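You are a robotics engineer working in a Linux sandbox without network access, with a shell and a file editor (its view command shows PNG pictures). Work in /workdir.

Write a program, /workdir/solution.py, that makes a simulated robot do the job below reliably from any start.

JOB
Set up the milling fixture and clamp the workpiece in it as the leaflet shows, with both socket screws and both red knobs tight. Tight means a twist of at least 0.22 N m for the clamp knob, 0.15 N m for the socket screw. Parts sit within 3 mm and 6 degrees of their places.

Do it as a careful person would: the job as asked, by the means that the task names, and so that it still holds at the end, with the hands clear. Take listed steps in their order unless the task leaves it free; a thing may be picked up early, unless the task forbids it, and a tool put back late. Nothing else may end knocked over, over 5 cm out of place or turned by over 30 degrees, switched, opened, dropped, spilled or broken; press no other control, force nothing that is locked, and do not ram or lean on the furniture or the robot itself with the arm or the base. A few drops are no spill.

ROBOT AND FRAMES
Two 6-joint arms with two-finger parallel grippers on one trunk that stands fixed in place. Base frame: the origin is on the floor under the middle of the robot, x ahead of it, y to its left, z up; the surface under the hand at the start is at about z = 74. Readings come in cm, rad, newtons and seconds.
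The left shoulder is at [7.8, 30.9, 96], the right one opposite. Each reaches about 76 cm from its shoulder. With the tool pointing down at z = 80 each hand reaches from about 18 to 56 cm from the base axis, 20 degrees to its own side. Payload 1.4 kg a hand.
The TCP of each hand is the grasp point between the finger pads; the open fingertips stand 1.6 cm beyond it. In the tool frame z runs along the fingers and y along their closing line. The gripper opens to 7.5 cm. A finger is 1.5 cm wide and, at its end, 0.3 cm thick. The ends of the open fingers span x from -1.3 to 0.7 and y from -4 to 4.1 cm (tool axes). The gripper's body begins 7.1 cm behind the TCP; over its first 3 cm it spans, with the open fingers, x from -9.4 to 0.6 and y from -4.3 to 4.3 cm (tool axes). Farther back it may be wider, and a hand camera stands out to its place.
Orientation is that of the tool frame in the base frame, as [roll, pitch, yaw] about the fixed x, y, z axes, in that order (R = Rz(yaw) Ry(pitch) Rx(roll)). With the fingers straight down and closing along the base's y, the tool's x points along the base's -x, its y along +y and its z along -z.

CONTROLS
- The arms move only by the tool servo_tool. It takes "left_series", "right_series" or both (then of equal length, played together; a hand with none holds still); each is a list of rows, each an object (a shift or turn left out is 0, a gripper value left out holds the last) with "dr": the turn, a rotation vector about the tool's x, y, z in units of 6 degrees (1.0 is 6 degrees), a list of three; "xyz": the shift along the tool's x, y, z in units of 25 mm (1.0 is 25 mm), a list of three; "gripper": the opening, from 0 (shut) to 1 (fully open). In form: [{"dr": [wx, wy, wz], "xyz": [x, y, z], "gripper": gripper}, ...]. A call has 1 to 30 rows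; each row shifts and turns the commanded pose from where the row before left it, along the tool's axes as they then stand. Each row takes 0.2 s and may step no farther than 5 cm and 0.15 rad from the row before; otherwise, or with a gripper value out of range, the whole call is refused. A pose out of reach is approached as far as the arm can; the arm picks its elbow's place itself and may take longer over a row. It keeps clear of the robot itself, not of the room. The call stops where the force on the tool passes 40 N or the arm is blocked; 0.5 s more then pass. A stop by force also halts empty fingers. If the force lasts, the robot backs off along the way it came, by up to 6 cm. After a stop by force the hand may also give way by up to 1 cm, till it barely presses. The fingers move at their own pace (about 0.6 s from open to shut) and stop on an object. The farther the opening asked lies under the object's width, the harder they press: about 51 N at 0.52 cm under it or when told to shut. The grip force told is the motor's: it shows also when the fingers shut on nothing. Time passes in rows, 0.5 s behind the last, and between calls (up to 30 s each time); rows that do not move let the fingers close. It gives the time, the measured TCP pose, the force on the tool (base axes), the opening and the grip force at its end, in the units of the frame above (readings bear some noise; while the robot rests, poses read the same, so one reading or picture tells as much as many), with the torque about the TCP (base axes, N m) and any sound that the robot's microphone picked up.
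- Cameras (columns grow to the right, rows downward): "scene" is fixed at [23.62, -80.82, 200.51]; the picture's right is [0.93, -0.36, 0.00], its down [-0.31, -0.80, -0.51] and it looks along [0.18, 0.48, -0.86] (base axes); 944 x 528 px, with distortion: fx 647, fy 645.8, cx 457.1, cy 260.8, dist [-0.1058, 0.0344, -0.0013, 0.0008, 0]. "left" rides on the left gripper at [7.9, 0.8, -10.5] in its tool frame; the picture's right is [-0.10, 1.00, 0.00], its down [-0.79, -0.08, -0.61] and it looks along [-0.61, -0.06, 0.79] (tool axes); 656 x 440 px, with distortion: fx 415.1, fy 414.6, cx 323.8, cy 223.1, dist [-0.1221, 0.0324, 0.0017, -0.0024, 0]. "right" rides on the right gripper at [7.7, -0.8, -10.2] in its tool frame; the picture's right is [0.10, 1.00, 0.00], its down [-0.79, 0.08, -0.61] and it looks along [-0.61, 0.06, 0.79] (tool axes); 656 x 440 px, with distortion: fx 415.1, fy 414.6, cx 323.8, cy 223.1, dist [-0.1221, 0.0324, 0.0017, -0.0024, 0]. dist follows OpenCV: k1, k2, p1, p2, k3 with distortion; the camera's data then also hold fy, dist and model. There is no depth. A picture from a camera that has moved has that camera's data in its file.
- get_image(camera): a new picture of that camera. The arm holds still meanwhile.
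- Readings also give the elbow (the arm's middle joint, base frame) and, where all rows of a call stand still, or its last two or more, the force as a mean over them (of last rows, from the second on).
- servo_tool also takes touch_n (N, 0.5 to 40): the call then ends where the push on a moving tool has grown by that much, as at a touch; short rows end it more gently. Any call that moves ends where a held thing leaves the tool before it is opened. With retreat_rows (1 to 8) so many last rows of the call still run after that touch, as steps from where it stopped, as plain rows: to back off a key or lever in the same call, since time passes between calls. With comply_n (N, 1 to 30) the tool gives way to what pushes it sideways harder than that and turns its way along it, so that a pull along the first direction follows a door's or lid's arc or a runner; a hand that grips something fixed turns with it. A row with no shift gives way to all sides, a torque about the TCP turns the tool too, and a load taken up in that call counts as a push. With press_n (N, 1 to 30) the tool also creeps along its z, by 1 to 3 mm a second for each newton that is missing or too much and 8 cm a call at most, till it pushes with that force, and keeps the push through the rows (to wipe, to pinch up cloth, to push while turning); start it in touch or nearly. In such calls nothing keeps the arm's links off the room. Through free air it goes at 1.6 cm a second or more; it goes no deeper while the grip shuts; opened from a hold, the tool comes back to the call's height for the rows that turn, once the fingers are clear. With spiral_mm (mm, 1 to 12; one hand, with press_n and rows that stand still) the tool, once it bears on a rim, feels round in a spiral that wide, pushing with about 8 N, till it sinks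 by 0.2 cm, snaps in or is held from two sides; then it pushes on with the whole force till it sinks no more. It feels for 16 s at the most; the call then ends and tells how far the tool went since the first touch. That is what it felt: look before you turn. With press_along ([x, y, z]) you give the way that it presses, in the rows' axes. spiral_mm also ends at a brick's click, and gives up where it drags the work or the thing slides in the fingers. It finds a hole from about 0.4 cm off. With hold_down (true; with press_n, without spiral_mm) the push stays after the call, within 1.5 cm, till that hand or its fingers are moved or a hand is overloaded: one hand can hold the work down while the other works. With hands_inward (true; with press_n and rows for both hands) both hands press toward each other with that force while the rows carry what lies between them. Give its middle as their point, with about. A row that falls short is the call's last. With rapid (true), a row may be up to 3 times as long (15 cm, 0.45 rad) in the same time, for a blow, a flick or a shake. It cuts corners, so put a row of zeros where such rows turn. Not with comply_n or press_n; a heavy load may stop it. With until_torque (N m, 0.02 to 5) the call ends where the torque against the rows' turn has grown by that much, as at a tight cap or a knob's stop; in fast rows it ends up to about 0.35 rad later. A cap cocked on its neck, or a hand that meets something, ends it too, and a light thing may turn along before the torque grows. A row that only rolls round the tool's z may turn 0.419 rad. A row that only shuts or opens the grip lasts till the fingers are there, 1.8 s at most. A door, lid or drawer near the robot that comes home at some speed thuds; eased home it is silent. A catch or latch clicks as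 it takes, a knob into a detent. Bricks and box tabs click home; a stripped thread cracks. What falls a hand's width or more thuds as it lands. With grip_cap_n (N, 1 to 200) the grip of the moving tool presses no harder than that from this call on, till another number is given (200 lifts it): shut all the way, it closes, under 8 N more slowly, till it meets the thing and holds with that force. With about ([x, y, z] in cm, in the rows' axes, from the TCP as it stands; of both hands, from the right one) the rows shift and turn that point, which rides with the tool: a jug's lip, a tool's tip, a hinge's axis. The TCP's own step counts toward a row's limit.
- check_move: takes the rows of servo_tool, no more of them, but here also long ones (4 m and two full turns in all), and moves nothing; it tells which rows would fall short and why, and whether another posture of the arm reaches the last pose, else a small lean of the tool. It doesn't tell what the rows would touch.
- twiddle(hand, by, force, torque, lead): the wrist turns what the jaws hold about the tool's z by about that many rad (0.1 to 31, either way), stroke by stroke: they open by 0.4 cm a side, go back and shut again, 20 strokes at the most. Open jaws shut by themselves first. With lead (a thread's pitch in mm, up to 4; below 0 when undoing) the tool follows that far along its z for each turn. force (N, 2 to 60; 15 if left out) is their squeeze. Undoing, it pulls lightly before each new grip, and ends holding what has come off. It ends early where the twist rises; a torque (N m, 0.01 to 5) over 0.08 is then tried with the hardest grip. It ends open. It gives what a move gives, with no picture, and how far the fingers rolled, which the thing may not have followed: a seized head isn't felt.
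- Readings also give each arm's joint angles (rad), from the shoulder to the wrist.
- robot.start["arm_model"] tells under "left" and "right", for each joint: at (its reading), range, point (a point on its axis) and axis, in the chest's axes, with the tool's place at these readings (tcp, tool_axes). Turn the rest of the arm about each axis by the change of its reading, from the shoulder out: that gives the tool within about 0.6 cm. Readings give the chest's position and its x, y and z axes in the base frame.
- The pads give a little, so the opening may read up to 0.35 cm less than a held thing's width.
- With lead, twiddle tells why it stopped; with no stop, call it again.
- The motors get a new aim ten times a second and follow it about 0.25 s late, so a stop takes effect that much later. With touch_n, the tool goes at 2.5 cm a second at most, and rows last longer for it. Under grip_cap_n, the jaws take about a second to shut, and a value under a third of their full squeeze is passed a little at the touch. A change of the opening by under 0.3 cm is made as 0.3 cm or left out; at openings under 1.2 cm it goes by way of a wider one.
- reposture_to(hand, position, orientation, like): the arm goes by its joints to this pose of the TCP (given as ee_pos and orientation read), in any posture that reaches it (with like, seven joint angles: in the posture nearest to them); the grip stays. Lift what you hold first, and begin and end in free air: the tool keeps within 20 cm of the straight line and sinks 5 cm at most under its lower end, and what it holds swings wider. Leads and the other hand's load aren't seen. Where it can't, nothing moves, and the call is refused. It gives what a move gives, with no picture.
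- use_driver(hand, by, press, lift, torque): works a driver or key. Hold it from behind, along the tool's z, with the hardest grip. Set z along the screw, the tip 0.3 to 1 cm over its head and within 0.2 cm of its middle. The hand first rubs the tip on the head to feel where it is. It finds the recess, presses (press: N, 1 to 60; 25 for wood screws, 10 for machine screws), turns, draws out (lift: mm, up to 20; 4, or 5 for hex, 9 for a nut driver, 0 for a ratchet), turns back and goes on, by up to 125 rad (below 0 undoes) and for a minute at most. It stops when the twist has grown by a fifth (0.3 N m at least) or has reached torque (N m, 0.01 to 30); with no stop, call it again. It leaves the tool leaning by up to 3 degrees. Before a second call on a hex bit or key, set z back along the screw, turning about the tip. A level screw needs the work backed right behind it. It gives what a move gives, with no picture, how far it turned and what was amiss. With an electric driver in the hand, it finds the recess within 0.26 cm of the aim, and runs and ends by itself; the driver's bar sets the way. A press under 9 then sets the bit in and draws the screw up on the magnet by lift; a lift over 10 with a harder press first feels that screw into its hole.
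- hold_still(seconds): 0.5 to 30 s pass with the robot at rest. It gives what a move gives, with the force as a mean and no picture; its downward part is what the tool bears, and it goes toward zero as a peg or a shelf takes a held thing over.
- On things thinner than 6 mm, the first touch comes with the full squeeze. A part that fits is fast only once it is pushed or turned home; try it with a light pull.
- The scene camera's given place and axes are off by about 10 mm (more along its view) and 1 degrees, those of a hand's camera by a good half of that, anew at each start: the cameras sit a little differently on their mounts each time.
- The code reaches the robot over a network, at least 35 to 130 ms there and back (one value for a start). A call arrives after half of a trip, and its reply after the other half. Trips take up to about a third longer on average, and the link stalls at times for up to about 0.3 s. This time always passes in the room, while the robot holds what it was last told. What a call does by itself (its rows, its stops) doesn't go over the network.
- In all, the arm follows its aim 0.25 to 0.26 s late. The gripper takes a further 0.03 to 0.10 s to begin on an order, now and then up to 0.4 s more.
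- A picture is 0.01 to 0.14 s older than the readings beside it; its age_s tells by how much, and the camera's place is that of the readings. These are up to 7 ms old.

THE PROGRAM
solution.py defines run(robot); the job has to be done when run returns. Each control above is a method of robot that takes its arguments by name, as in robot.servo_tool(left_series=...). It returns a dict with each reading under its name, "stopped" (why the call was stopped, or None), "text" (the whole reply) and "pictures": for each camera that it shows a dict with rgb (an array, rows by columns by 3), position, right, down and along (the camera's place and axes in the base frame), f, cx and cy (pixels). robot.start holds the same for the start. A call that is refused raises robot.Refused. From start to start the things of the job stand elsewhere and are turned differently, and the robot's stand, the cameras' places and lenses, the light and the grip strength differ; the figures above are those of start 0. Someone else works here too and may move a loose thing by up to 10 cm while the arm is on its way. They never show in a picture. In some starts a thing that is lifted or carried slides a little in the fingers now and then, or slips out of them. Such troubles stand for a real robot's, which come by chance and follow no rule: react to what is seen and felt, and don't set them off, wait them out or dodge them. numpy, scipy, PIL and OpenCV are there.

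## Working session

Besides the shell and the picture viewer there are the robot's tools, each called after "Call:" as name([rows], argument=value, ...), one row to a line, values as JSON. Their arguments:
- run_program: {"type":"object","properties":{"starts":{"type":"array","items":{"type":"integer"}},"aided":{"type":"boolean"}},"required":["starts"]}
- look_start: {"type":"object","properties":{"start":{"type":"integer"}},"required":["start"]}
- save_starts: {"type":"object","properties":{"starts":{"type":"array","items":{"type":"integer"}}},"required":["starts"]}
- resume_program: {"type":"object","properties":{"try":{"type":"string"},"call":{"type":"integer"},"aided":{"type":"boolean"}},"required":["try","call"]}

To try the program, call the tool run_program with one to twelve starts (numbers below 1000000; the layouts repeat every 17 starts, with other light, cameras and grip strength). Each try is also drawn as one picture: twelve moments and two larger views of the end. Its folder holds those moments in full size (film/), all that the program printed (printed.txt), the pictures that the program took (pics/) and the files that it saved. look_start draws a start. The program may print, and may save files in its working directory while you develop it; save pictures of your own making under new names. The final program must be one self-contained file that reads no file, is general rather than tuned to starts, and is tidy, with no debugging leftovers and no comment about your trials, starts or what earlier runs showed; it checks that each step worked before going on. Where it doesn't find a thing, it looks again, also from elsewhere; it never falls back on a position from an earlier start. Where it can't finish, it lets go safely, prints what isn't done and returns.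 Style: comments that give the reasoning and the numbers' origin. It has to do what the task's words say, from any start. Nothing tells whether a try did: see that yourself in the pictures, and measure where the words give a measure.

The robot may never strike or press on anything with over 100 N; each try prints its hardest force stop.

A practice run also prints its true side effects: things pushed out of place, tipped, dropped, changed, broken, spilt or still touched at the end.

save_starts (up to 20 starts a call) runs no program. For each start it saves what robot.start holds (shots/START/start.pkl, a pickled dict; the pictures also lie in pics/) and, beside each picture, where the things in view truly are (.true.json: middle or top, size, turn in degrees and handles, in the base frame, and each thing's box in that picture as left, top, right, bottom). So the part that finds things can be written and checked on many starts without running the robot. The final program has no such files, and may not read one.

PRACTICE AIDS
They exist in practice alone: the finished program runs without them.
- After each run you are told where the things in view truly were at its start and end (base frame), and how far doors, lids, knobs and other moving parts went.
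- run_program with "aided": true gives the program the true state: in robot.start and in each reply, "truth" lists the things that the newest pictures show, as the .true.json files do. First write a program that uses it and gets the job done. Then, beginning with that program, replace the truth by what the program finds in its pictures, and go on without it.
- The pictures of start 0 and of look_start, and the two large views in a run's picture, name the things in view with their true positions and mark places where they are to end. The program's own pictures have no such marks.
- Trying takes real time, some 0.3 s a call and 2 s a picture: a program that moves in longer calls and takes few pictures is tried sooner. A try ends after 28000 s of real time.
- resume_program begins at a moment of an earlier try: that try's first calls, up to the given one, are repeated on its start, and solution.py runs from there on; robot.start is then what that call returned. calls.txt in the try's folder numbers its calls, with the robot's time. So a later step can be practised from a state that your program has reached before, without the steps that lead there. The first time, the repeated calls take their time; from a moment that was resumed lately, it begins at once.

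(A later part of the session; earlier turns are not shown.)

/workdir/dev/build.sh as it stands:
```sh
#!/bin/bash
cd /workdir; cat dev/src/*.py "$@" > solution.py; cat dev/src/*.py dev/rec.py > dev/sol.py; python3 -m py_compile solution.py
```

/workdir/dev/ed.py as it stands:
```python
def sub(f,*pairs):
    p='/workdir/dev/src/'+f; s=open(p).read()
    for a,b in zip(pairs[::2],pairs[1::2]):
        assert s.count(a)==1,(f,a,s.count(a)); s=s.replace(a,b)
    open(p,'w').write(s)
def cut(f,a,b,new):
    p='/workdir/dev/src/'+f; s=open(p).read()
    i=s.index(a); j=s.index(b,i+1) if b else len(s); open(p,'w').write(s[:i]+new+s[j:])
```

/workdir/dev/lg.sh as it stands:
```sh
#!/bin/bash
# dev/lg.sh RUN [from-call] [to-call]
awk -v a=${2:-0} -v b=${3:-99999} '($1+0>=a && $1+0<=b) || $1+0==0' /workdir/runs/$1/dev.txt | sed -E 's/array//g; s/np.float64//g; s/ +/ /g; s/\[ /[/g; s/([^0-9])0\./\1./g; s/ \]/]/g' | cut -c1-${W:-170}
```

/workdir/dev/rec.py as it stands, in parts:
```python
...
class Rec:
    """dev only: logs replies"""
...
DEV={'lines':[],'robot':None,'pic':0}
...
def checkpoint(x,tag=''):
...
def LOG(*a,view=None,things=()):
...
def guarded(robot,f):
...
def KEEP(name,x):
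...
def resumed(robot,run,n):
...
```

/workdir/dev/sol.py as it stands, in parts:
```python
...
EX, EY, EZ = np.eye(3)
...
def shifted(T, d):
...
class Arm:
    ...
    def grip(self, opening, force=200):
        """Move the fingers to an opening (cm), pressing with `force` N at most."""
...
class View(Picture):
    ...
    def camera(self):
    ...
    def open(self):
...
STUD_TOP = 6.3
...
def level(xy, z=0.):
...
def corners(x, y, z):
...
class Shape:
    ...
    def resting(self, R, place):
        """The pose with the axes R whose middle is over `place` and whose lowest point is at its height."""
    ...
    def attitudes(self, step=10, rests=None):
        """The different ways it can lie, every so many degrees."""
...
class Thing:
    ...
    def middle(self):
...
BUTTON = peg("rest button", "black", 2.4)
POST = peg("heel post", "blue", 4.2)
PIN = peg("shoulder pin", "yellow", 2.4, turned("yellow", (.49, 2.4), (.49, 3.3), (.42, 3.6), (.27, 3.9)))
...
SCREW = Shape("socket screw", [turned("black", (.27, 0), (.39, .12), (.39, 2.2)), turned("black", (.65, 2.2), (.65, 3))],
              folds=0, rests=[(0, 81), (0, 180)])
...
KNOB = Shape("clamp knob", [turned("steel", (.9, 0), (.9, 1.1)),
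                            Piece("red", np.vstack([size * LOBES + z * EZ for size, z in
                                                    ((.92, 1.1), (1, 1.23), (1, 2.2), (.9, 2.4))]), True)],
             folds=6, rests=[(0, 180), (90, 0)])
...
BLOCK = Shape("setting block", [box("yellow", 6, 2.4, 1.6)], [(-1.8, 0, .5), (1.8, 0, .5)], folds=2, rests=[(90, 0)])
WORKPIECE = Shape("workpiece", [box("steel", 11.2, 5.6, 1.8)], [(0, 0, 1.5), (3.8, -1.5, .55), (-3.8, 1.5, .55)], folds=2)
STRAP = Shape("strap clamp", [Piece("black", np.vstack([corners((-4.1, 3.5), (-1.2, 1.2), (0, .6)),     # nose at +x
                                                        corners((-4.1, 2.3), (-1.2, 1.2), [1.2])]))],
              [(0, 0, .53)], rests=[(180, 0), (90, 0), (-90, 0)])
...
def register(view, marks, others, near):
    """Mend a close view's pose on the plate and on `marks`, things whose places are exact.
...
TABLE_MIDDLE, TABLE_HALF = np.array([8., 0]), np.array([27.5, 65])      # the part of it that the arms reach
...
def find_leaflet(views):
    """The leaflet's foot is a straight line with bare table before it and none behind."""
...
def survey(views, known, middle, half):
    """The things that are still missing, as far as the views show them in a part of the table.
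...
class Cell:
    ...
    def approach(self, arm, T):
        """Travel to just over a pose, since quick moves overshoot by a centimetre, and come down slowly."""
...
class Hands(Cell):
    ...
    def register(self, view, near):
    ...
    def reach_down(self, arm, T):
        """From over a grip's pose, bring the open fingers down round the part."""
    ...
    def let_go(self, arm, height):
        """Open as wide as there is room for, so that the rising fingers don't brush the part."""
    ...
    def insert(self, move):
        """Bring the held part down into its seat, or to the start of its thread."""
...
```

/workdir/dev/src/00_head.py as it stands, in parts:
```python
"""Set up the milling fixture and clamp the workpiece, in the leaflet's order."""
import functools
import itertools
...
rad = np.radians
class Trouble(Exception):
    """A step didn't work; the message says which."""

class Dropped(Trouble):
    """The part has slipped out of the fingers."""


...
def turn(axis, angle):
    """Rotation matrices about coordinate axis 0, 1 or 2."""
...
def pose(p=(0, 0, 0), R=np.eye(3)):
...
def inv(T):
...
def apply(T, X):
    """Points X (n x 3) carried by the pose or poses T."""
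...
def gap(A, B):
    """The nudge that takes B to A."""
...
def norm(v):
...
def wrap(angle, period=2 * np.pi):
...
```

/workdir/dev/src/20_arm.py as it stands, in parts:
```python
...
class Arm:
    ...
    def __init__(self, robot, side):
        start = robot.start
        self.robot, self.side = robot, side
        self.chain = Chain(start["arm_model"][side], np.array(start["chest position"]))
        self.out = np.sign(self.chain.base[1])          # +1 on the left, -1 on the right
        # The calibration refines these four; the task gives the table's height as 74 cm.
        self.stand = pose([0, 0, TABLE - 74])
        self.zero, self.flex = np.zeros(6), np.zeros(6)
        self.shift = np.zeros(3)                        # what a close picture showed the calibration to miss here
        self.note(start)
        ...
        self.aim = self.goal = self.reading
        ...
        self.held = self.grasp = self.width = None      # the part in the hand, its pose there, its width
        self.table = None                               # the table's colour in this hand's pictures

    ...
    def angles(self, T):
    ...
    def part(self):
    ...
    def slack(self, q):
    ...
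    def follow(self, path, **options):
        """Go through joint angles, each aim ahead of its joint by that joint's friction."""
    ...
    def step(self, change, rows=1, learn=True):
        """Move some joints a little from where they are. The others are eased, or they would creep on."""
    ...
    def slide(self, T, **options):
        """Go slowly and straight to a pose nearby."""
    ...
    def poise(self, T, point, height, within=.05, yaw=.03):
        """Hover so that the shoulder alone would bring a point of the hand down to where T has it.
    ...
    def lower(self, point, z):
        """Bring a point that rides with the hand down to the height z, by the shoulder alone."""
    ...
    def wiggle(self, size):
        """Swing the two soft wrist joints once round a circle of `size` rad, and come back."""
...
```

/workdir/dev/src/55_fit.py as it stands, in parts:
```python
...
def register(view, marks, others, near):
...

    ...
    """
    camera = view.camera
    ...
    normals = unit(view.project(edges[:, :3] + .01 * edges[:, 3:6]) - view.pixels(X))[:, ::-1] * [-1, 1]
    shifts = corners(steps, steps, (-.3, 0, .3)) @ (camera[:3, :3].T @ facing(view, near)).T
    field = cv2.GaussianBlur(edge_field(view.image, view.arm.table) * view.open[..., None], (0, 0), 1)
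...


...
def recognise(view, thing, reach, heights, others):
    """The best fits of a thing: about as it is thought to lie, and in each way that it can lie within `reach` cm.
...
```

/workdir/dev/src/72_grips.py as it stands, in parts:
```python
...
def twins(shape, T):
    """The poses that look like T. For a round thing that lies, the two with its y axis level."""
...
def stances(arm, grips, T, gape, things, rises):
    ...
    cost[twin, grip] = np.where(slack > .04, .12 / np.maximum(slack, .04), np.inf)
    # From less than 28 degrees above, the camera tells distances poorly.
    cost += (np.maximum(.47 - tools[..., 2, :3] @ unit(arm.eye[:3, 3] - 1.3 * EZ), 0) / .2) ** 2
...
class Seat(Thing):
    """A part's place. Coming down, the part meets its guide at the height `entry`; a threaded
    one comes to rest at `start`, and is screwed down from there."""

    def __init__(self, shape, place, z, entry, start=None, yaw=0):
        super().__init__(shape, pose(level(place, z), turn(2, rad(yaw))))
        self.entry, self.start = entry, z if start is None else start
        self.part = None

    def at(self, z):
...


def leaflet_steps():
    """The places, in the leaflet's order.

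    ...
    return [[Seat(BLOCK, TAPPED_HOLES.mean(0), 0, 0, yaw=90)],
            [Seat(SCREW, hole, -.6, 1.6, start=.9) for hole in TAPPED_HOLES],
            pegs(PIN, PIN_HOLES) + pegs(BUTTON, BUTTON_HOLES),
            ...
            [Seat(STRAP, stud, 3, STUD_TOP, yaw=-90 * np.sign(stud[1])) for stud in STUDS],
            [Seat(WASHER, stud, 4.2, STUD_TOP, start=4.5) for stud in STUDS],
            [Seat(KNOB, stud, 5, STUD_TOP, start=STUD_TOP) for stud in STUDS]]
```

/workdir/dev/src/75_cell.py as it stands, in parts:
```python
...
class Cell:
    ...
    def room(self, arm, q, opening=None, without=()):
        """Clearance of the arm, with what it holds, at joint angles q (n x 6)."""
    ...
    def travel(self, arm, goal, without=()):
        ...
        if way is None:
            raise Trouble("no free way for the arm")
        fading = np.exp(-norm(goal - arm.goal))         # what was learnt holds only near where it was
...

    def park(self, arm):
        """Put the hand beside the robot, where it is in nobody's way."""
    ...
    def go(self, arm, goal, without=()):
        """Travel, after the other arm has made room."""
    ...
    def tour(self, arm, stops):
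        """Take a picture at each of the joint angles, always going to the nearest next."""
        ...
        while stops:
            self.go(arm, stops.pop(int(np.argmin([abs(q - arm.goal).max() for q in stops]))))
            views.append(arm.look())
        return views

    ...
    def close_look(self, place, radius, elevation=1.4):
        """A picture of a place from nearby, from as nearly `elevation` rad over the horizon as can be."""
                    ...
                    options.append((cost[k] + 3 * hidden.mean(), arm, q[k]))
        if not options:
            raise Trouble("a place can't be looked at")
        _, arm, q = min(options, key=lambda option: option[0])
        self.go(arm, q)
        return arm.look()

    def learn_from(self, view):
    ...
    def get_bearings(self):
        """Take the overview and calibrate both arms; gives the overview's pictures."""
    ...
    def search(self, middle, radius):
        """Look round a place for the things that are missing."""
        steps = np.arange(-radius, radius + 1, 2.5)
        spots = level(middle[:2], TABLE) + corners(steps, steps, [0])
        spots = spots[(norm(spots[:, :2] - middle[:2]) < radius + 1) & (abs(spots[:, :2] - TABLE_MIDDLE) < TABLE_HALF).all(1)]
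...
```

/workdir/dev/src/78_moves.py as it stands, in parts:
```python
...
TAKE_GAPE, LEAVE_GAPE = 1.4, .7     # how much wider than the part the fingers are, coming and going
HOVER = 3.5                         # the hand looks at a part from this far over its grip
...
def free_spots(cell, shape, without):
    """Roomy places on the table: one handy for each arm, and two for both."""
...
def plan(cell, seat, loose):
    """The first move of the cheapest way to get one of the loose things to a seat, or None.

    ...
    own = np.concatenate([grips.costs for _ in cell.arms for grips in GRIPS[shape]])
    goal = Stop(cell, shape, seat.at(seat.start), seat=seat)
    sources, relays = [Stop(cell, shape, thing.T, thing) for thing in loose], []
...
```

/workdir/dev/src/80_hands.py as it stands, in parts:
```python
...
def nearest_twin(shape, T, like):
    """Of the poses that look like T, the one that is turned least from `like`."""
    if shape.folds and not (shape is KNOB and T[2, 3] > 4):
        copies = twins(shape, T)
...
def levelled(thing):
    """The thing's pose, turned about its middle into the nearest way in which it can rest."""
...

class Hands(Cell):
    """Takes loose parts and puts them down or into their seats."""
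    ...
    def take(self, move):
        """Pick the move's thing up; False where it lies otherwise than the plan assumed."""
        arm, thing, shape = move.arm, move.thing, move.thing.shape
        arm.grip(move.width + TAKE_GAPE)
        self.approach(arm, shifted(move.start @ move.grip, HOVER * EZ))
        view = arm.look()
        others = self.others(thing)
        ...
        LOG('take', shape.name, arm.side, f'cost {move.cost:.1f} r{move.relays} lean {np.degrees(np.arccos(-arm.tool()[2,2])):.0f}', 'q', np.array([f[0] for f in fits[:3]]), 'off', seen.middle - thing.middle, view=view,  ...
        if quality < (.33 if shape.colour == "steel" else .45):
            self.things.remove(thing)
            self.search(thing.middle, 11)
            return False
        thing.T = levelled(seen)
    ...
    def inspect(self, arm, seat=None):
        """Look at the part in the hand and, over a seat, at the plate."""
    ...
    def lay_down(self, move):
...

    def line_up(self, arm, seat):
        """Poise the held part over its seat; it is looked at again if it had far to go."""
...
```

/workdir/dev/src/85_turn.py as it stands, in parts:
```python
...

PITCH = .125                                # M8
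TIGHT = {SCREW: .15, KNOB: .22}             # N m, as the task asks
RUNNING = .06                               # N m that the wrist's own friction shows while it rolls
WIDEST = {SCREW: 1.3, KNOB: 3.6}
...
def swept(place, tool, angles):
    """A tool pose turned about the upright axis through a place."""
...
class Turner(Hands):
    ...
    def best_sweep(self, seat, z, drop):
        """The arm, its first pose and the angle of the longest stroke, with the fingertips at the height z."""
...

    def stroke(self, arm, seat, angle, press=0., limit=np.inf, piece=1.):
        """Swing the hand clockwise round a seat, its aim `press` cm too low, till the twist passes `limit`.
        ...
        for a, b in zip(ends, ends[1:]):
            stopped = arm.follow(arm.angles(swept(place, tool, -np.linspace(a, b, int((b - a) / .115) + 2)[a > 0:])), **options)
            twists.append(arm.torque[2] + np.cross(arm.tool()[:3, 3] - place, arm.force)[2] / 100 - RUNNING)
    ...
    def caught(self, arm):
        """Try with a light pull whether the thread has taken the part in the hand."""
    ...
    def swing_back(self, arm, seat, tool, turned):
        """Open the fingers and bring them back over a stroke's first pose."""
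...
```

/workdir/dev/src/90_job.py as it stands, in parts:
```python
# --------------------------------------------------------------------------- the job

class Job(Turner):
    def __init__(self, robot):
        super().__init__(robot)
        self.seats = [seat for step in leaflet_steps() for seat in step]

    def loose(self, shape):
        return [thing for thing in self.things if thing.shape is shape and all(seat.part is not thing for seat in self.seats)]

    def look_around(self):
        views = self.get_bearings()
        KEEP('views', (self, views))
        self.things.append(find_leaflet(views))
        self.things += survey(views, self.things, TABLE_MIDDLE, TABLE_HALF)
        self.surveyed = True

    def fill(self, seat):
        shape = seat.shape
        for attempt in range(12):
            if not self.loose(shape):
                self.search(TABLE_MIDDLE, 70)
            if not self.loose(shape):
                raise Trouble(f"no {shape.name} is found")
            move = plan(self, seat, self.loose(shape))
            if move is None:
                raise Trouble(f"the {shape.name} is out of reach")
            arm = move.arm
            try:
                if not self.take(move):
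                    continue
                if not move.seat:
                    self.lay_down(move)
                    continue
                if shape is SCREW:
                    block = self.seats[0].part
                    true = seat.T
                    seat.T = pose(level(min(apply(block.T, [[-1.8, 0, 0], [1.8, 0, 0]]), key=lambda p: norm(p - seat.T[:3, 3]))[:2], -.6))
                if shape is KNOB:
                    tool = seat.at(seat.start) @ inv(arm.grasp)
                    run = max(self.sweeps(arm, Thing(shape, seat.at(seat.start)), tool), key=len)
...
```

View /workdir/v/a.png

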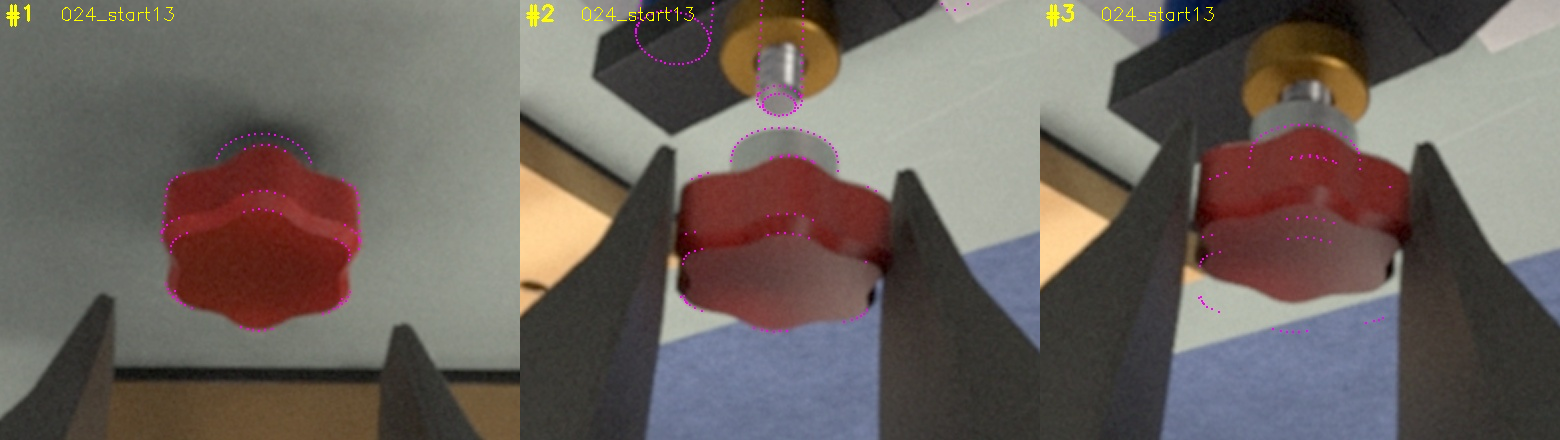

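```bash
cd /workdir && sed -n '/^def fit_camera/,/^def match/p' dev/src/50_calib.py | head -60; ls runs/024_start13/*.pkl; python3 - <<'E'
import sys; sys.path.insert(0,'dev')
from ed import *
sub('85_turn.py','[a > 0:]','[int(a > 0):]')
sub('72_grips.py','Seat(KNOB, stud, 5, STUD_TOP, start=STUD_TOP)','Seat(KNOB, stud, 5, STUD_TOP, start=5.7)')
E
cat > dev/e11.py <<'E'
def run(robot):
    robot,c=resumed(robot,'024_start13',472)
    def job():
        DEV['v']=1
        seat=c.seats[-2]; arm=c.working; thing=seat.part; thing.T=seat.at(5.7)
        def look(tag):
            view=arm.look(); c.register(view,thing.middle); LOG(tag,view=view,things=[thing])
        arm.width=3.6; c.let_go(arm,2); look('let go')
        arm,tool,angle=c.best_sweep(seat,6.7,.7); LOG('sweep',arm.side,np.degrees(angle),np.degrees(np.arccos(-tool[2,2])))
        c.approach(arm,shifted(tool,1.5*EZ)); look('over'); z=0; hits=0
        c.reach_down(arm,tool); arm.grip(0); c.caught(arm); done=0
        for a in (.15,.3,.5,.8,1):
            t,tw=c.stroke(arm,seat,a,.4); done+=t; look(f'turned {t:.2f}')
            if c.caught(arm): break
        else: return
        c.swing_back(arm,seat,tool,done); checkpoint(c,'started'); DEV['v']=0
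        for k in range(30):
            c.reach_down(arm,shifted(tool,-z*EZ)); arm.grip(0); o=arm.opening
            t,tw=c.stroke(arm,seat,angle,.05,.3+.2*hits)
            LOG('stroke',t,o,np.array(tw)); z=min(z+t/2/np.pi*PITCH,.7)
            if t<angle-.3: hits+=1
            c.swing_back(arm,seat,shifted(tool,-z*EZ),t)
            look('back')
            if z>.5: checkpoint(c,'near')
            if hits>3: break
    guarded(robot,job)
E
dev/build.sh dev/rec.py dev/e11.py
```

```text
def fit_camera(view, camera, edges, reaches, doubt):
    """Refine a camera pose, which may be `doubt` cm off, on edges whose places are known.

    Gives the pose, its information matrix, and the number and the share of edges that agree.
    """
    shown = sample(view.free(10), view.pixels(apply(inv(camera), edges[:, :3])), cv2.INTER_NEAREST) > 0
    X, tangent, contrast = np.hsplit(edges[shown], 3)
    if len(X) < 20:
        return camera, np.zeros((6, 6)), 0, 0
    start, prior = camera, np.diag([1., 1, 1, 400, 400, 400]) / doubt ** 2
    for reach in reaches:
        at = view.pixels(apply(inv(camera), X))
        normals = unit(view.pixels(apply(inv(camera), X + .01 * tangent)) - at)[:, ::-1] * [-1, 1]
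        offset, height = find_edges(view.image, at, normals, contrast, reach)
        weight = (height > 4) / (1 + (offset * 4 / reach) ** 2)
        J = -edge_rows(view, camera, X, normals, camera[:3, 3])
        information = J.T * weight @ J
        camera = nudged(camera, np.linalg.solve(information + prior,
                                                J.T @ (weight * offset) + prior @ gap(start, camera)))
    good = ((abs(offset) < .6) & (height > 4)).sum()
    return camera, information, good, good / len(X)


def fingertip_pixels(views):
    """The open fingers' corners in the picture; they are what is dark in nearly all views."""
    grey = np.percentile([view.image.mean(2) for view in views], 75, axis=0)
    tips = []
    for u, v in np.round(views[0].pixels(apply(inv(views[0].arm.eye), FINGERTIPS))).astype(int):
        left, top = u - 65, v - 70
        window = grey[top:top + 150, left:left + 130]
        middle = (np.median(window[:15]) + np.percentile(window[-30:], 20)) / 2
        _, labels, stats, _ = cv2.connectedComponentsWithStats((window < middle).view(np.uint8))
        finger = 1 + stats[1:, 4].argmax()
        row = top + stats[finger, 1]
        column = left + int(round(np.nonzero(labels[row - top + 1] == finger)[0].mean()))
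        light = np.median(grey[row - 8:row - 3, column - 8:column + 9])
        dark = np.percentile(grey[row + 4:row + 10, column - 2:column + 3], 30)
        cover = np.clip((light - grey[row - 4:row + 8, column - 10:column + 11]) / (light - dark), 0, 1)
        rows = np.arange(row - 4, row + 8)
        edge = np.interp(.5, np.maximum.accumulate(cover[:, 9:12].mean(1)), rows)
        mass = np.clip(cover - .2, 1e-6, .6)
        tips.append([column + np.interp(edge + 3, rows, mass @ np.arange(-10, 11) / mass.sum(1)), edge])
    return views[0].rays(tips)[:, :2]


class Calibration:
    """Works out the robot's true geometry from pictures of the plate and of the fingertips.

    For each arm: the joints' zeros, their flex under weight, and the camera's seat. For
    both: where the robot stands. The priors are the sizes of error that the task states.
    """

    ARM_PRIOR = np.r_[[.035] * 6, 1e-5, .015, .015, .03, .03, 1e-5, [.6] * 3, [.012] * 3]
    STAND_PRIOR = np.array([100, 100, 1, .006, .01, .3])
    NOISE = np.diag([.025] * 3 + [.0008] * 3) ** 2      # what the model leaves unexplained

    def __init__(self, arms):
        self.arms = arms
        self.nominal = [(arm.stand, arm.eye) for arm in arms]
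        self.sights = {arm.side: [] for arm in arms}
runs/024_start13/ck_472.pkl
runs/024_start13/log.pkl
runs/024_start13/v_1.pkl
runs/024_start13/v_2.pkl
runs/024_start13/v_3.pkl
```

Call:
resume_program(try="024_start13", call=472, aided=true)

```text
start 13: the program ran to its end; ended at 1369 s after 281 calls; force stops 0; side effects: none; picture: runs/025_start13/film.png
truly, at the start (base frame, cm): rest button middle [43.4, 16.3, 75.2], turned 148.0 degrees; rest button middle [25.1, 14.8, 75.2], turned 128.0 degrees; shoulder pin middle [35.9, 40.1, 75.9], turned -1.0 degrees; shoulder pin middle [33.3, 12.4, 75.9], turned 75.0 degrees; heel post middle [51.5, 2.0, 76.1], turned -6.0 degrees; heel post middle [27.8, -7.0, 76.1], turned 19.0 degrees; tooling ball middle [27.2, 25.4, 76.1], turned -2.0 degrees; aluminum workpiece middle [47.4, 28.1, 74.9], turned -148.0 degrees; strap clamp middle [35.0, -53.5, 74.6], turned -72.0 degrees; thick washer middle [38.4, -26.9, 74.4], turned 156.0 degrees; strap clamp middle [26.9, 3.9, 74.6], turned 60.0 degrees; thick washer middle [34.4, -22.1, 74.4], turned -20.0 degrees; setting block middle [55.5, -20.4, 74.8], turned -101.0 degrees; clamp knob middle [41.4, -43.9, 75.2], turned -177.0 degrees; clamp knob middle [34.5, -43.8, 75.2], turned 28.0 degrees; socket screw middle [28.4, -20.7, 74.5], turned 170.0 degrees
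truly, at the end (base frame, cm): shoulder pin middle [40.2, -8.8, 76.8], turned -2.0 degrees; shoulder pin middle [43.2, -1.2, 76.8], turned 45.0 degrees; heel post middle [41.7, -15.8, 76.9], turned 85.0 degrees; heel post middle [41.7, 5.8, 76.9], turned 34.0 degrees; tooling ball middle [27.2, 25.4, 76.1], turned -2.0 degrees; aluminum workpiece middle [41.6, -5.0, 78.1], turned 90.0 degrees; strap clamp middle [41.7, -12.9, 79.6], turned -90.0 degrees; thick washer middle [41.8, 2.9, 80.6], turned -107.0 degrees; strap clamp middle [41.8, 3.0, 79.6], turned 87.0 degrees; thick washer middle [34.4, -22.1, 74.4], turned -20.0 degrees; setting block middle [55.5, -20.4, 74.8], turned -101.0 degrees; clamp knob middle [41.7, 2.8, 82.2], turned -162.0 degrees; clamp knob middle [34.5, -43.8, 75.2], turned 28.0 degrees; socket screw middle [28.4, -20.7, 74.5], turned 170.0 degrees; plug block middle [35.0, 25.0, 75.0], turned -90.0 degrees; milling fixture leaflet middle [76.4, -6.6, 87.3], turned -90.0 degrees
```

```bash
cd /workdir && W=150 dev/lg.sh 025_start13 | grep -v '== ck' | head -90
```

```text
 477 858 let go ERR[. . -.] y-42 t0 #1
 477 858 sweep right 222.00 6.00
 481 865 over ERR[. . -.] y-42 t0 #2
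 486 873 pull .87 [-1.4 -1.1 -.6]
 488 876 tw -.04 t6 .17 o 3.45 dz .02 [-6.9 -8.3 .3]
 490 878 turned .14 ERR[. . -.] y-51 t0 #3
 491 880 pull -.03 [-5. -7.3 -7.8]
 503 896 STOPPED stopped in row 4 (right hand): the torque grew by the amount asked; the commanded pose is now the measured one
 503 896 stroke .05 3.51 [-.12]
 510 903 back ERR[. . -.] y-54 t0 #4
 520 918 STOPPED stopped in row 6 (right hand): the torque grew by the amount asked; the commanded pose is now the measured one
 520 918 stroke .12 3.51 [-.14]
 527 925 back ERR[. . -.] y-59 t0 #5
 537 946 stroke 3.85 3.42 [-.01 .02 -.04 -.02]
 544 960 back ERR[. . -.] y79 t0 #6
 554 981 stroke 3.86 3.48 [-.02 .01 -. .02]
 561 996 back ERR[. . .1] y-143 t0 #7
 576 1024 stroke 3.86 3.51 [-.03 .01 -.02 .01]
 583 1038 back ERR[. . .2] y-5 t0 #8
 594 1060 stroke 3.86 3.48 [-.02 -.02 .02 -.02]
 601 1074 back ERR[. . .3] y133 t0 #9
 616 1102 stroke 3.84 3.42 [.02 .02 -. -.04]
 623 1116 back ERR[. . .3] y-87 t0 #10
 634 1137 stroke 3.85 3.45 [-.02 -.01 -. -.02]
 641 1152 back ERR[. . .4] y52 t0 #11
 652 1174 stroke 3.85 3.48 [.02 .02 .04 .]
 659 1188 back ERR[. . .5] y-170 t0 #12
 666 1200 STOPPED stopped in row 7 (right hand): the torque grew by the amount asked; the commanded pose is now the measured one
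 666 1200 stroke .21 3.48 [-.11]
 673 1207 back ERR[. . .5] y179 t0 #13
 685 1232 stroke 3.87 3.42 [.04 -.02 -.01 -.01]
 692 1246 back ERR[. . .6] y-43 t0 #14
 701 1265 stroke 3.85 3.45 [-. -.02 .03 .01]
 708 1279 back ERR[. . .7] y97 t0 #15
 715 1295 stroke 3.76 3.45 [.03 -.01 .39 1.06]
 722 1309 back ERR[. . .7] y-119 t0 #16
 732 1332 stroke 3.74 3.45 [.45 .76 .81 1.22]
 739 1346 back ERR[. . .7] y-129 t0 #17
 747 1360 stroke .77 3.48 [1.55]
 753 1369 back ERR[. . .7] y-162 t0 #18
```

```bash
cd /workdir
cat dev/t4.py; sed -n '/^def true_things/,$p' dev/data.py
```

```text
from data import *
from truth import ORIGIN
import time
class R: pass
def cell(s):
    r=R(); r.start=pickle.load(open(f'shots/{s}/start.pkl','rb')); c=Cell(r); c.surveyed=True
    for arm in c.arms: arm.stand=pose([-ORIGIN[s%17][0]+.2,-ORIGIN[s%17][1],-76])
    c.things+=true_things(s); return c
if __name__=='__main__':
  for s in map(int,sys.argv[1:]):
    c=cell(s); t0=time.time(); out=[]; done=[]
    for step in leaflet_steps():
        for seat in step:
            loose=[t for t in c.things if t.shape is seat.shape and t not in done]; txt=seat.shape.name[-5:]
            if not loose: txt+='?'
            for k in range(5 if loose else 0):
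                m=plan(c,seat,loose)
                if m is None: txt+=' NONE'; c.things.remove(loose[0]); break
                txt+=f' {m.arm.side[0]}{m.cost:.0f}'
                if m.seat: c.things.remove(m.thing); break
                m.thing.T=m.end; txt+=f'(t{np.degrees(np.arccos(m.end[2,2])):.0f})'
            done.append(seat); c.things.append(seat); out.append(txt)
    print(s,f'{time.time()-t0:.0f}s','|'.join(out),flush=True)
def true_things(s):
    from truth import truth
    out=[]
    for t in truth(s):
        if t['name'] not in SH: continue
        sh=SH[t['name']]; R=turn(2,rad(t['yaw']+180*(sh is STRAP)))@turn(1,rad(t['tilt']))
        out.append(Thing(sh,pose(t['c']-R@sh.middle,R)))
    return out
def overlay(v,camera,things,p,half,n=240,gamma=.7,others=()):
    z=unit(p-camera[:3,3]); x=np.cross(z,EZ); x=unit(x) if norm(x)>.05 else EY; y=np.cross(z,x)
    g=np.linspace(-half,half,n); X=p+g[None,:,None]*x+g[:,None,None]*y
    U=v.pixels(apply(inv(camera),X.reshape(-1,3))).reshape(n,n,2).astype(np.float32)
    im=(255*(cv2.remap(v.rgb,U,None,cv2.INTER_CUBIC)/255.)**gamma).astype(np.uint8)
    for t in things:
        X=shown_edges(v,t,others)[0]-camera[:3,3]; X=X/(X@z)[:,None]*norm(p-camera[:3,3])
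        for a,b in np.c_[X@x,X@y]: 
            i,j=int(round((b/half+1)*(n-1)/2)),int(round((a/half+1)*(n-1)/2))
            if 0<=i<n-1 and 0<=j<n-1: im[i:i+2,j:j+2]=(255,0,255)
    return im
def ck(run,n):
    return loads(open(f'/workdir/runs/{run}/ck_{n}.pkl','rb').read())
def vw(run,k):
    return loads(open(f'/workdir/runs/{run}/v_{k}.pkl','rb').read())
def drawn(view,things,extra=None,txt='',size=(260,220)):
    im=cv2.resize(view.rgb,None,fx=2,fy=2,interpolation=cv2.INTER_CUBIC); im=(255*(im/255.)**.7).astype(np.uint8)
    for t in things:
        for u,v in shown_edges(view,t)[1]*2+.5: im[max(int(v),0):int(v)+2,max(int(u),0):int(u)+2]=(255,0,255)
    if extra is not None:
        for u,v in view.project(extra[view.shows(extra)])*2+.5: im[max(int(v),0):int(v)+2,max(int(u),0):int(u)+2]=(0,255,0)
    u,v=(view.project([things[0].middle])[0]*2).astype(int); a,b=size
    u,v=np.clip(u,a,im.shape[1]-a),np.clip(v,b,im.shape[0]-b)
    im=np.ascontiguousarray(im[v-b:v+b,u-a:u+a]); cv2.putText(im,txt,(5,20),0,.6,(255,255,0),2); return im
```

```bash
cd /workdir && python3 - <<'E'
import sys; sys.path.insert(0,'dev')
from ed import *
cut('85_turn.py','    def stroke(',None,'''    def stroke(self, arm, seat, angle, press=0.):
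        """Swing the hand clockwise round a seat, its aim `press` cm too low; gives the twists felt (N m).

        The robot's own stop on torque is misled by the arm's friction, so the twist is read
        between short pieces. It grows by 0.75 N m a radian once the part bears. Fingers slip
        on a screw's head at about 0.3 N m; a knob is left when it has 1.5 times what is asked.
        """
        place, tool, arm.goal = seat.T[:3, 3], shifted(arm.tool(), -press * EZ), arm.q
        done, twists = 0, [0]
        while done < angle - .05 and not (seat.shape is KNOB and twists[-1] > 1.5 * TIGHT[KNOB]):
            piece = min(angle - done, 2 if seat.turns < TURNS[seat.shape] - 1 else .4 if seat.shape is KNOB else .8)
            if arm.follow(arm.angles(swept(place, tool, -done - np.linspace(0, piece, int(piece / .115) + 2)[1:]))):
                break
            done += piece
            seat.turns += seat.caught * piece / (2 * np.pi)
            twists.append(arm.torque[2] + np.cross(arm.tool()[:3, 3] - place, arm.force)[2] / 100 - RUNNING)
        return twists

    def has_caught(self, arm):
        """Try with a light pull whether the thread has taken the part in the hand."""
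        before = arm.tool()
        arm.slide(shifted(before, .7 * EZ), learn=False)
        rise = arm.tool()[2, 3] - before[2, 3]
        LOG('  pull', rise, arm.force)
        arm.slide(shifted(before, -.1 * EZ), learn=False)
        return rise < .25

    def screw_in(self, seat, home=True):
        """Turn a seat's screw or knob till its thread has caught and, with `home`, till it is tight."""
        shape, place = seat.shape, seat.T[:3, 3]
        # The fingertips follow the knob's rim down. They keep off the block while it can still swing.
        z, drop = (seat.start + 1, seat.start - place[2]) if shape is KNOB else (BLOCK.height + (.2 if home else .65), 0)
        arm, first, angle = self.best_sweep(seat, z, drop)
        LOG('sweep', shape.name, arm.side, f'{np.degrees(angle):.0f} lean {np.degrees(np.arccos(-first[2,2])):.0f}')
        arm.grip(WIDEST[shape] + TAKE_GAPE)
        self.approach(arm, shifted(first, 2 * EZ))
        self.register(arm.look(), place + z * EZ)
        twists, misses = [0, 0], 0
        while True:
            tool = shifted(first, -min(seat.turns * PITCH, drop) * EZ)
            self.reach_down(arm, tool)
            held = -.7 < arm.grip(0) - WIDEST[shape] < .2
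            swung = lambda: wrap(-gap(arm.tool(), tool)[5] - 2.5) + 2.5
            if held and not seat.caught:
                self.stroke(arm, seat, min(angle, 1.), .4)
                seat.caught = self.has_caught(arm)
            if held and seat.caught and home:
                twists += (own := self.stroke(arm, seat, angle - swung()))
                LOG(f'  stroke {seat.turns:.1f} o {arm.opening:.2f}', np.array(own[1:]))
            misses += not (held and seat.caught and arm.opening > .5)
            twist = sorted(twists)[-1 if shape is KNOB else -2]     # slipping fingers give a rougher reading
            finished = twist > 1.5 * TIGHT[KNOB] if shape is KNOB else twist > 1.3 * TIGHT[SCREW] if home else seat.caught
            arm.step(np.zeros(6))
            arm.grip(WIDEST[shape] + TAKE_GAPE)
            if finished or misses > 7 or seat.turns > 2 * TURNS[shape]:
                break
            self.rise(arm, .9)
            arm.follow(arm.angles(swept(place, shifted(tool, .9 * EZ), np.linspace(-swung(), 0, int(abs(swung()) / .125) + 2))))
            if not held:
                self.register(arm.look(), place + z * EZ)
        self.rise(arm, 3)
        if not seat.caught or home and twist < TIGHT[shape]:
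            raise Trouble(f"the {shape.name} " + ("isn't tight" if seat.caught else "doesn't catch its thread"))
        if home:
            seat.part.T = seat.T
''')
sub('85_turn.py','''PITCH = .125                                # M8
''','''PITCH = .125                                # M8
TURNS = {SCREW: 4, KNOB: 5.8}               # from the thread's start till the part bears
''')
sub('72_grips.py','''    """A part's place. Coming down, the part meets its guide at the height `entry`; a threaded
    one comes to rest at `start`, and is screwed down from there."""

    def __init__(self, shape, place, z, entry, start=None, yaw=0):
        super().__init__(shape, pose(level(place, z), turn(2, rad(yaw))))
        self.entry, self.start = entry, z if start is None else start
        self.part = None
''','''    """A part's place. Coming down, the part meets its guide at the height `entry` and is let go
    at `release`. A threaded one then rests at `start`, and is screwed down from there."""

    def __init__(self, shape, place, z, entry, start=None, release=None, yaw=0):
        super().__init__(shape, pose(level(place, z), turn(2, rad(yaw))))
        self.entry, self.start = entry, start or z
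        self.release = release or self.start
        self.part, self.caught, self.turns = None, False, 0.
''','Seat(SCREW, hole, -.6, 1.6, start=.9)','Seat(SCREW, hole, -.6, 1.6, start=-.1, release=.7)','STUD_TOP, start=4.5)','STUD_TOP, release=4.5)','start=5.7','start=5.72',
'''    # From less than 28''','''    for failed in arm.failures:
        cost += 1.5 * (norm((tools - failed)[..., :3, :].reshape(*cost.shape, 12) * np.tile([1, 1, 1, .1], 3)) < .45)
    # From less than 28''')
sub('20_arm.py','''        self.table = None ''','''        self.failures = []                              # tool poses at which something went wrong
        self.table = None ''')
sub('78_moves.py','''        gape, rises = (LEAVE_GAPE, (0, (self.seat.entry - self.T[2, 3] + 1) / 2, self.seat.entry - self.T[2, 3] + 1)) \\
            if self.seat else (TAKE_GAPE, (0, HOVER))
''','''        gape, rises = (LEAVE_GAPE, np.linspace(0, self.seat.entry - self.T[2, 3] + 1, 3)) if self.seat else (TAKE_GAPE, (0, HOVER))
''','seat.at(seat.start), seat=seat','seat.at(seat.release), seat=seat')
sub('75_cell.py','''            self.go(arm, stops.pop(int(np.argmin([abs(q - arm.goal).max() for q in stops]))))
            views.append(arm.look())
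''','''            with contextlib.suppress(NoWay):
                self.go(arm, stops.pop(int(np.argmin([abs(q - arm.goal).max() for q in stops]))))
                views.append(arm.look())
''','raise Trouble("no free way for the arm")','raise NoWay("no free way for the arm")',
'''        if not options:
            raise Trouble("a place can't be looked at")
        _, arm, q = min(options, key=lambda option: option[0])
        self.go(arm, q)
        return arm.look()
''','''        for _, arm, q in sorted(options, key=lambda option: option[0]):
            if views := self.tour(arm, [q]):
                return views[0]
        raise Trouble("a place can't be looked at")
''')
sub('00_head.py','import functools','import contextlib\nimport functools','''class Dropped''','''class NoWay(Trouble):
    """The arm can't get to a pose without touching something."""


class Dropped''')
sub('55_fit.py','corners(steps, steps, (-.3, 0, .3))','corners(steps, steps, [0])')
sub('80_hands.py','''    if shape.folds and not (shape is KNOB and T[2, 3] > 4):''','''    if shape.folds and not (shape is KNOB and T[2, 3] > 4):     # on its stud a knob may be turned anyhow''')
cut('80_hands.py','    def line_up(',None,'''    def line_up(self, arm, seat, place):
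        """Poise the held part over a place; it is looked at again if it had far to go."""
        for _ in range(3):
            self.inspect(arm, seat)
            before = arm.part()
            entry = nearest_twin(seat.shape, pose(level(place, seat.entry - .1), seat.T[:3, :3]), before)
            arm.poise(entry @ inv(arm.grasp), entry[:3, 3], .8, yaw=.012 if seat.shape.folds in (1, 2) else .05)
            LOG('  poise', *DEV['poise'])
            moved = gap(arm.part(), before)
            if norm(moved[:2]) < .8 and norm(moved[3:]) < .07:
                return

    def insert(self, move, place):
        """Bring the held part down into its seat, whose guide is at `place`, and let it go."""
        arm, thing, seat = move.arm, move.thing, move.seat
        height = lambda: arm.part()[2, 3]
        inside = lambda: height() < max(seat.entry - .35, seat.release + .3)
        self.approach(arm, shifted(move.end, EZ * (seat.entry + 1.4 - move.end[2, 3])) @ inv(arm.grasp))
        for attempt in range(5):
            self.line_up(arm, seat, place)
            arm.lower(arm.part()[:3, 3], max(seat.entry - .7, seat.release - .35))
            # On a rim, the part is rubbed round till it finds its way; so it is where it jams.
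            for size in (.03, .045):
                LOG('  probe', arm.part()[:3, 3] - seat.at(seat.entry)[:3, 3], arm.force)
                if not inside():
                    arm.wiggle(size)
                else: break
            if inside() and height() > seat.release + .15:
                arm.slide(shifted(arm.tool(), EZ * (seat.release - .35 - height())), learn=False)
                for size in (.04, .07):
                    LOG('  down', arm.part()[:3, 3] - seat.at(seat.release)[:3, 3], arm.force)
                    if height() > seat.release + .3 and seat.shape is not SCREW:
                        arm.wiggle(size)
                    else: break
            if inside():
                # A part that slides up between the fingers feels the same as one that goes in.
                self.inspect(arm)
                if height() < max(seat.entry - .25, seat.release + .45):
                    break
            self.rise(arm, max(seat.entry + 1.1 - height(), .5))
        else:
            raise Trouble(f"the {thing.shape.name} won't go in")
        thing.T = nearest_twin(thing.shape, seat.at(seat.start), arm.part())
        self.let_go(arm, seat.entry - seat.release + 2)

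    def put_aside(self, move):
        """Lay the held part on the table, wherever its grip allows."""
        arm, shape, options = move.arm, move.thing.shape, []
        for spot, R in itertools.product(free_spots(self, shape, [move.thing]), list(shape.attitudes(30))):
            for end in twins(shape, shape.resting(R, spot)):
                tool = end @ inv(arm.grasp)
                if arm.slack(arm.angles(tool)) > .1 and self.room(arm, arm.angles(shifted(tool, .3 * EZ))[None])[0] > .15:
                    options.append((norm(gap(tool, arm.tool()) * [.05, .05, 0, 1, 1, 1]), end))
        for _, move.end in sorted(options, key=lambda option: option[0])[:5]:
            with contextlib.suppress(NoWay):
                return self.lay_down(move)
        raise Trouble(f"there is nowhere to put the {shape.name}")

    def is_seated(self, seat, thing):
        """Whether pictures show the thing in its seat: one from where the hand is, in doubt two more.

        It is fitted at the seat's height, so one that stands too high shows as shifted. A guided
        part is either in its guide or far off; the block has only the pictures to go by.
        """
        shape, others, T = thing.shape, self.others(thing), thing.T
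        for elevation in (1.4, 1.3, 1.2) if shape is BLOCK else (None, 1., .7):
            view = self.close_look(thing.middle, min(shape.radius, 4), elevation) if elevation else self.working.look()
            self.register(view, thing.middle)
            quality, seen = recognise(view, Thing(shape, T), 0, (), others)[0]
            sight = seen.middle - view.camera[:3, 3]
            seen.T = shifted(levelled(seen), sight * (Thing(shape, T).middle[2] - seen.middle[2]) / sight[2])
            off = gap(nearest_twin(shape, seen.T, T), T)
            LOG('  check', quality, off[:2], np.degrees(off[5]), view=view, things=[seen])
            if quality > believable(shape):
                thing.T = seen.T if shape in (BLOCK, STRAP) else T
                if norm(off[:2]) < (.25 if shape is BLOCK else .45) and (abs(off[5]) < rad(3.5) or shape.folds not in (1, 2)):
                    return True
                thing.T = seen.T
        if quality < believable(shape):
            self.look_for(thing)
        return False

    def look_for(self, thing):
        """Forget a thing that isn't where it was, and search as far as it may have been moved or have rolled."""
        self.things.remove(thing)
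        self.search(thing.middle, 12)
''')
sub('80_hands.py','''        if quality < (.33 if shape.colour == "steel" else .45):
            self.things.remove(thing)
            self.search(thing.middle, 11)
            return False''','''        if quality < believable(shape):
            self.look_for(thing)
            return False''','''class Hands(Cell):''','''def believable(shape):
    """The least quality of a true fit; bare steel shows poorly."""
    return .33 if shape.colour == "steel" else .45


class Hands(Cell):''','''            arm.grip(move.width + TAKE_GAPE)
            self.rise(arm, HOVER)
''','''            arm.failures.append(T)
            arm.grip(move.width + TAKE_GAPE)
            self.rise(arm, HOVER)
''')
open('dev/src/90_job.py','w').write('''# --------------------------------------------------------------------------- the job

class Job(Turner):
    def __init__(self, robot):
        super().__init__(robot)
        self.seats = [seat for step in leaflet_steps() for seat in step]
        self.done = []                      # the seats whose parts are in and, if threaded, tight

    def loose(self, shape):
        return [thing for thing in self.things if thing.shape is shape and all(seat.part is not thing for seat in self.seats)]

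    def look_around(self):
        views = self.get_bearings()
        KEEP('views', (self, views))
        self.things.append(find_leaflet(views))
        self.things += survey(views, self.things, TABLE_MIDDLE, TABLE_HALF)
        self.surveyed = True

    def guide(self, seat):
        """Where a part has to enter: a screw at the block's hole, as that lies."""
        if seat.shape is not SCREW:
            return seat.T[:2, 3]
        holes = apply(self.seats[0].part.T, level(np.array(BLOCK.holes)[:, :2]))
        return holes[norm(holes - seat.T[:3, 3]).argmin(), :2]

    def next_move(self, seat):
        for _ in range(2):
            if not self.loose(seat.shape):
                self.search(TABLE_MIDDLE, 70)
        if not self.loose(seat.shape):
            raise Trouble(f"no {seat.shape.name} is found")
        move = plan(self, seat, self.loose(seat.shape))
        if move is None:
            raise Trouble(f"the {seat.shape.name} is out of reach")
        return move

    def carry_out(self, move):
        """Make a move; tells whether that has filled its seat."""
        arm, thing = move.arm, move.thing
        try:
            try:
                if not self.take(move):
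                    return False
                if not move.seat:
                    self.lay_down(move)
                    return False
                self.insert(move, self.guide(move.seat))
            except Dropped:
                raise
            except Trouble as trouble:
                LOG('TROUBLE', trouble)
                arm.failures.append((move.end if arm.held else move.start) @ move.grip)
                self.rise(arm, 2)
                if arm.held:
                    self.put_aside(move)
                return False
        except Dropped as trouble:
            LOG('TROUBLE', trouble)
            thing.T, arm.held = arm.part(), None
            self.rise(arm, 3)
            self.look_for(thing)
            return False
        return self.is_seated(move.seat, thing)

    def fill(self, seat):
        for _ in range(16):
            move = self.next_move(seat)
            if self.carry_out(move):
                seat.part = move.thing
                if seat.shape in (PIN, BUTTON, POST, WORKPIECE):
                    self.marks.append(move.thing)
                return
        raise Trouble(f"the {seat.shape.name} couldn't be fitted")

    def work(self):
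        """The leaflet's steps. One screw alone would let the block swing, so both are started before either is tight."""
        for seat in self.seats:
            if seat.part:
                continue
            checkpoint(self, seat.shape.name)
            try:
                self.fill(seat)
            except Trouble as trouble:
                if not DEV.get('skip') or seat.shape in (BLOCK, PIN, WORKPIECE, STRAP): raise
                LOG('SKIP', trouble); print('SKIP', trouble)
                continue
            if seat.shape not in TIGHT:
                self.done.append(seat)
            elif seat is self.seats[1]:
                self.screw_in(seat, home=False)
            else:
                for threaded in [seat] + self.seats[1:2] * (seat.shape is SCREW):
                    checkpoint(self, 'turn')
                    self.screw_in(threaded)
                    self.done.append(threaded)

    def stand_clear(self):
        arm = self.working
        if arm:
            self.park(arm)


''')
E
cat > dev/e12.py <<'E'
def run(robot):
    robot=Rec(robot)
    def job():
        DEV['skip']=1
        c=DEV['cell']=Job(robot); c.look_around(); c.work(); checkpoint(c,'end'); c.stand_clear()
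    guarded(robot,job)
E
sed -i 's/-ORIGIN\[s%17\]\[0\]+.2/-ORIGIN[s%17][0]+.3/' dev/t4.py
dev/build.sh dev/rec.py dev/e12.py; (python3 dev/t4.py 0 1 2 3 4 5 6 7 8 > /tmp/a.txt 2>&1 & python3 dev/t4.py 9 10 11 12 13 14 15 16 > /tmp/b.txt 2>&1; wait); cat /tmp/a.txt /tmp/b.txt
```

```text
0 25s block r1|screw r7|screw?|r pin l3|r pin l3|utton l3|utton l3| ball l4| post l2| post l5|piece r7|clamp l2|clamp r2|asher r4|asher r4| knob r1| knob r1
1 45s block l2|screw r15(t81) l4|screw?|r pin l3|r pin l3|utton l3|utton l28(t90) r12| ball l3| post l2| post r2|piece l4|clamp l2|clamp l2|asher r4|asher r4| knob r2| knob r1
2 36s block r1|screw r13(t81) r4|screw?|r pin r3|r pin r3|utton r3|utton r3| ball r4| post l1| post r2|piece l2|clamp r2|clamp r2|asher r4|asher r4| knob r1| knob r2
3 33s block r2|screw r5|screw r6|r pin r3|r pin r3|utton r3|utton r4| ball l13(t0) r3| post l2| post r3|piece NONE|clamp r2|clamp NONE|asher r4|asher r4| knob r1| knob r1
4 36s block r1|screw r4|screw r12(t81) r3|r pin r3|r pin l3|utton r3|utton l3| ball r3| post r2| post r2|piece l1|clamp r2|clamp r2|asher r4|asher r4| knob r1| knob r1
5 61s block r2|screw r12(t81) l4|screw?|r pin r3|r pin l3|utton r3|utton r3| ball r3| post l1| post r2|piece l1|clamp r2|clamp r10(t0) r2|asher r4|asher r4| knob r1| knob r1
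6 20s block r8|screw r5|screw?|r pin r3|r pin l3|utton l3|utton l4| ball l7| post l2| post NONE|piece l3|clamp l2|clamp r2|asher r4|asher r4| knob l1| knob r1
7 24s block r1|screw r5|screw?|r pin r3|r pin l3|utton l3|utton l4| ball r3| post l1| post r2|piece NONE|clamp r2|clamp r2|asher r4|asher r4| knob r1| knob r1
8 31s block r1|screw r5|screw NONE|r pin r3|r pin r3|utton l6|utton l10| ball r3| post l2| post l12(t0) r2|piece l3|clamp r2|clamp NONE|asher r4|asher r5| knob r1| knob r1
9 32s block r4|screw r14(t81) l3|screw r18(t81) r5|r pin l3|r pin l4|utton l3|utton l3| ball l4| post l2| post l5|piece l4|clamp l2|clamp r2|asher r5|asher r7| knob l1| knob r1
10 45s block r2|screw l4|screw r15(t81) r4|r pin l3|r pin l3|utton l3|utton r3| ball r3| post l2| post l5|piece l2|clamp r9(t0) l2|clamp r2|asher r4|asher r4| knob r1| knob r1
11 37s block l2|screw r13(t81) l3|screw r15(t81) r5|r pin l3|r pin l3|utton l3|utton l3| ball r3| post l2| post r1|piece l2|clamp l2|clamp r3|asher r5|asher r4| knob l1| knob r1
12 40s block r2|screw r7|screw?|r pin r3|r pin r3|utton r3|utton l20(t90) l12| ball l14(t0) r3| post l2| post r3|piece NONE|clamp r2|clamp r2|asher r4|asher r4| knob r1| knob r2
13 35s block r1|screw r12(t81) l3|screw?|r pin r3|r pin l3|utton l3|utton r3| ball r3| post l1| post r2|piece l1|clamp l2|clamp r2|asher r4|asher r4| knob r1| knob r1
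14 33s block r2|screw r5|screw r11|r pin r3|r pin NONE|utton r3|utton l7| ball r6| post l2| post l13(t0) r2|piece l4|clamp r2|clamp r3|asher r4|asher r4| knob r1| knob r1
15 37s block r2|screw r12(t81) l3|screw?|r pin l3|r pin l4|utton l3|utton r3| ball l3| post l1| post l2|piece l1|clamp l2|clamp r2|asher r4|asher r4| knob l1| knob r1
16 30s block l1|screw r12(t81) l3|screw?|r pin r3|r pin l3|utton l3|utton l3| ball r4| post l2| post l2|piece l1|clamp l9|clamp r2|asher l4|asher NONE| knob r1| knob r7
```

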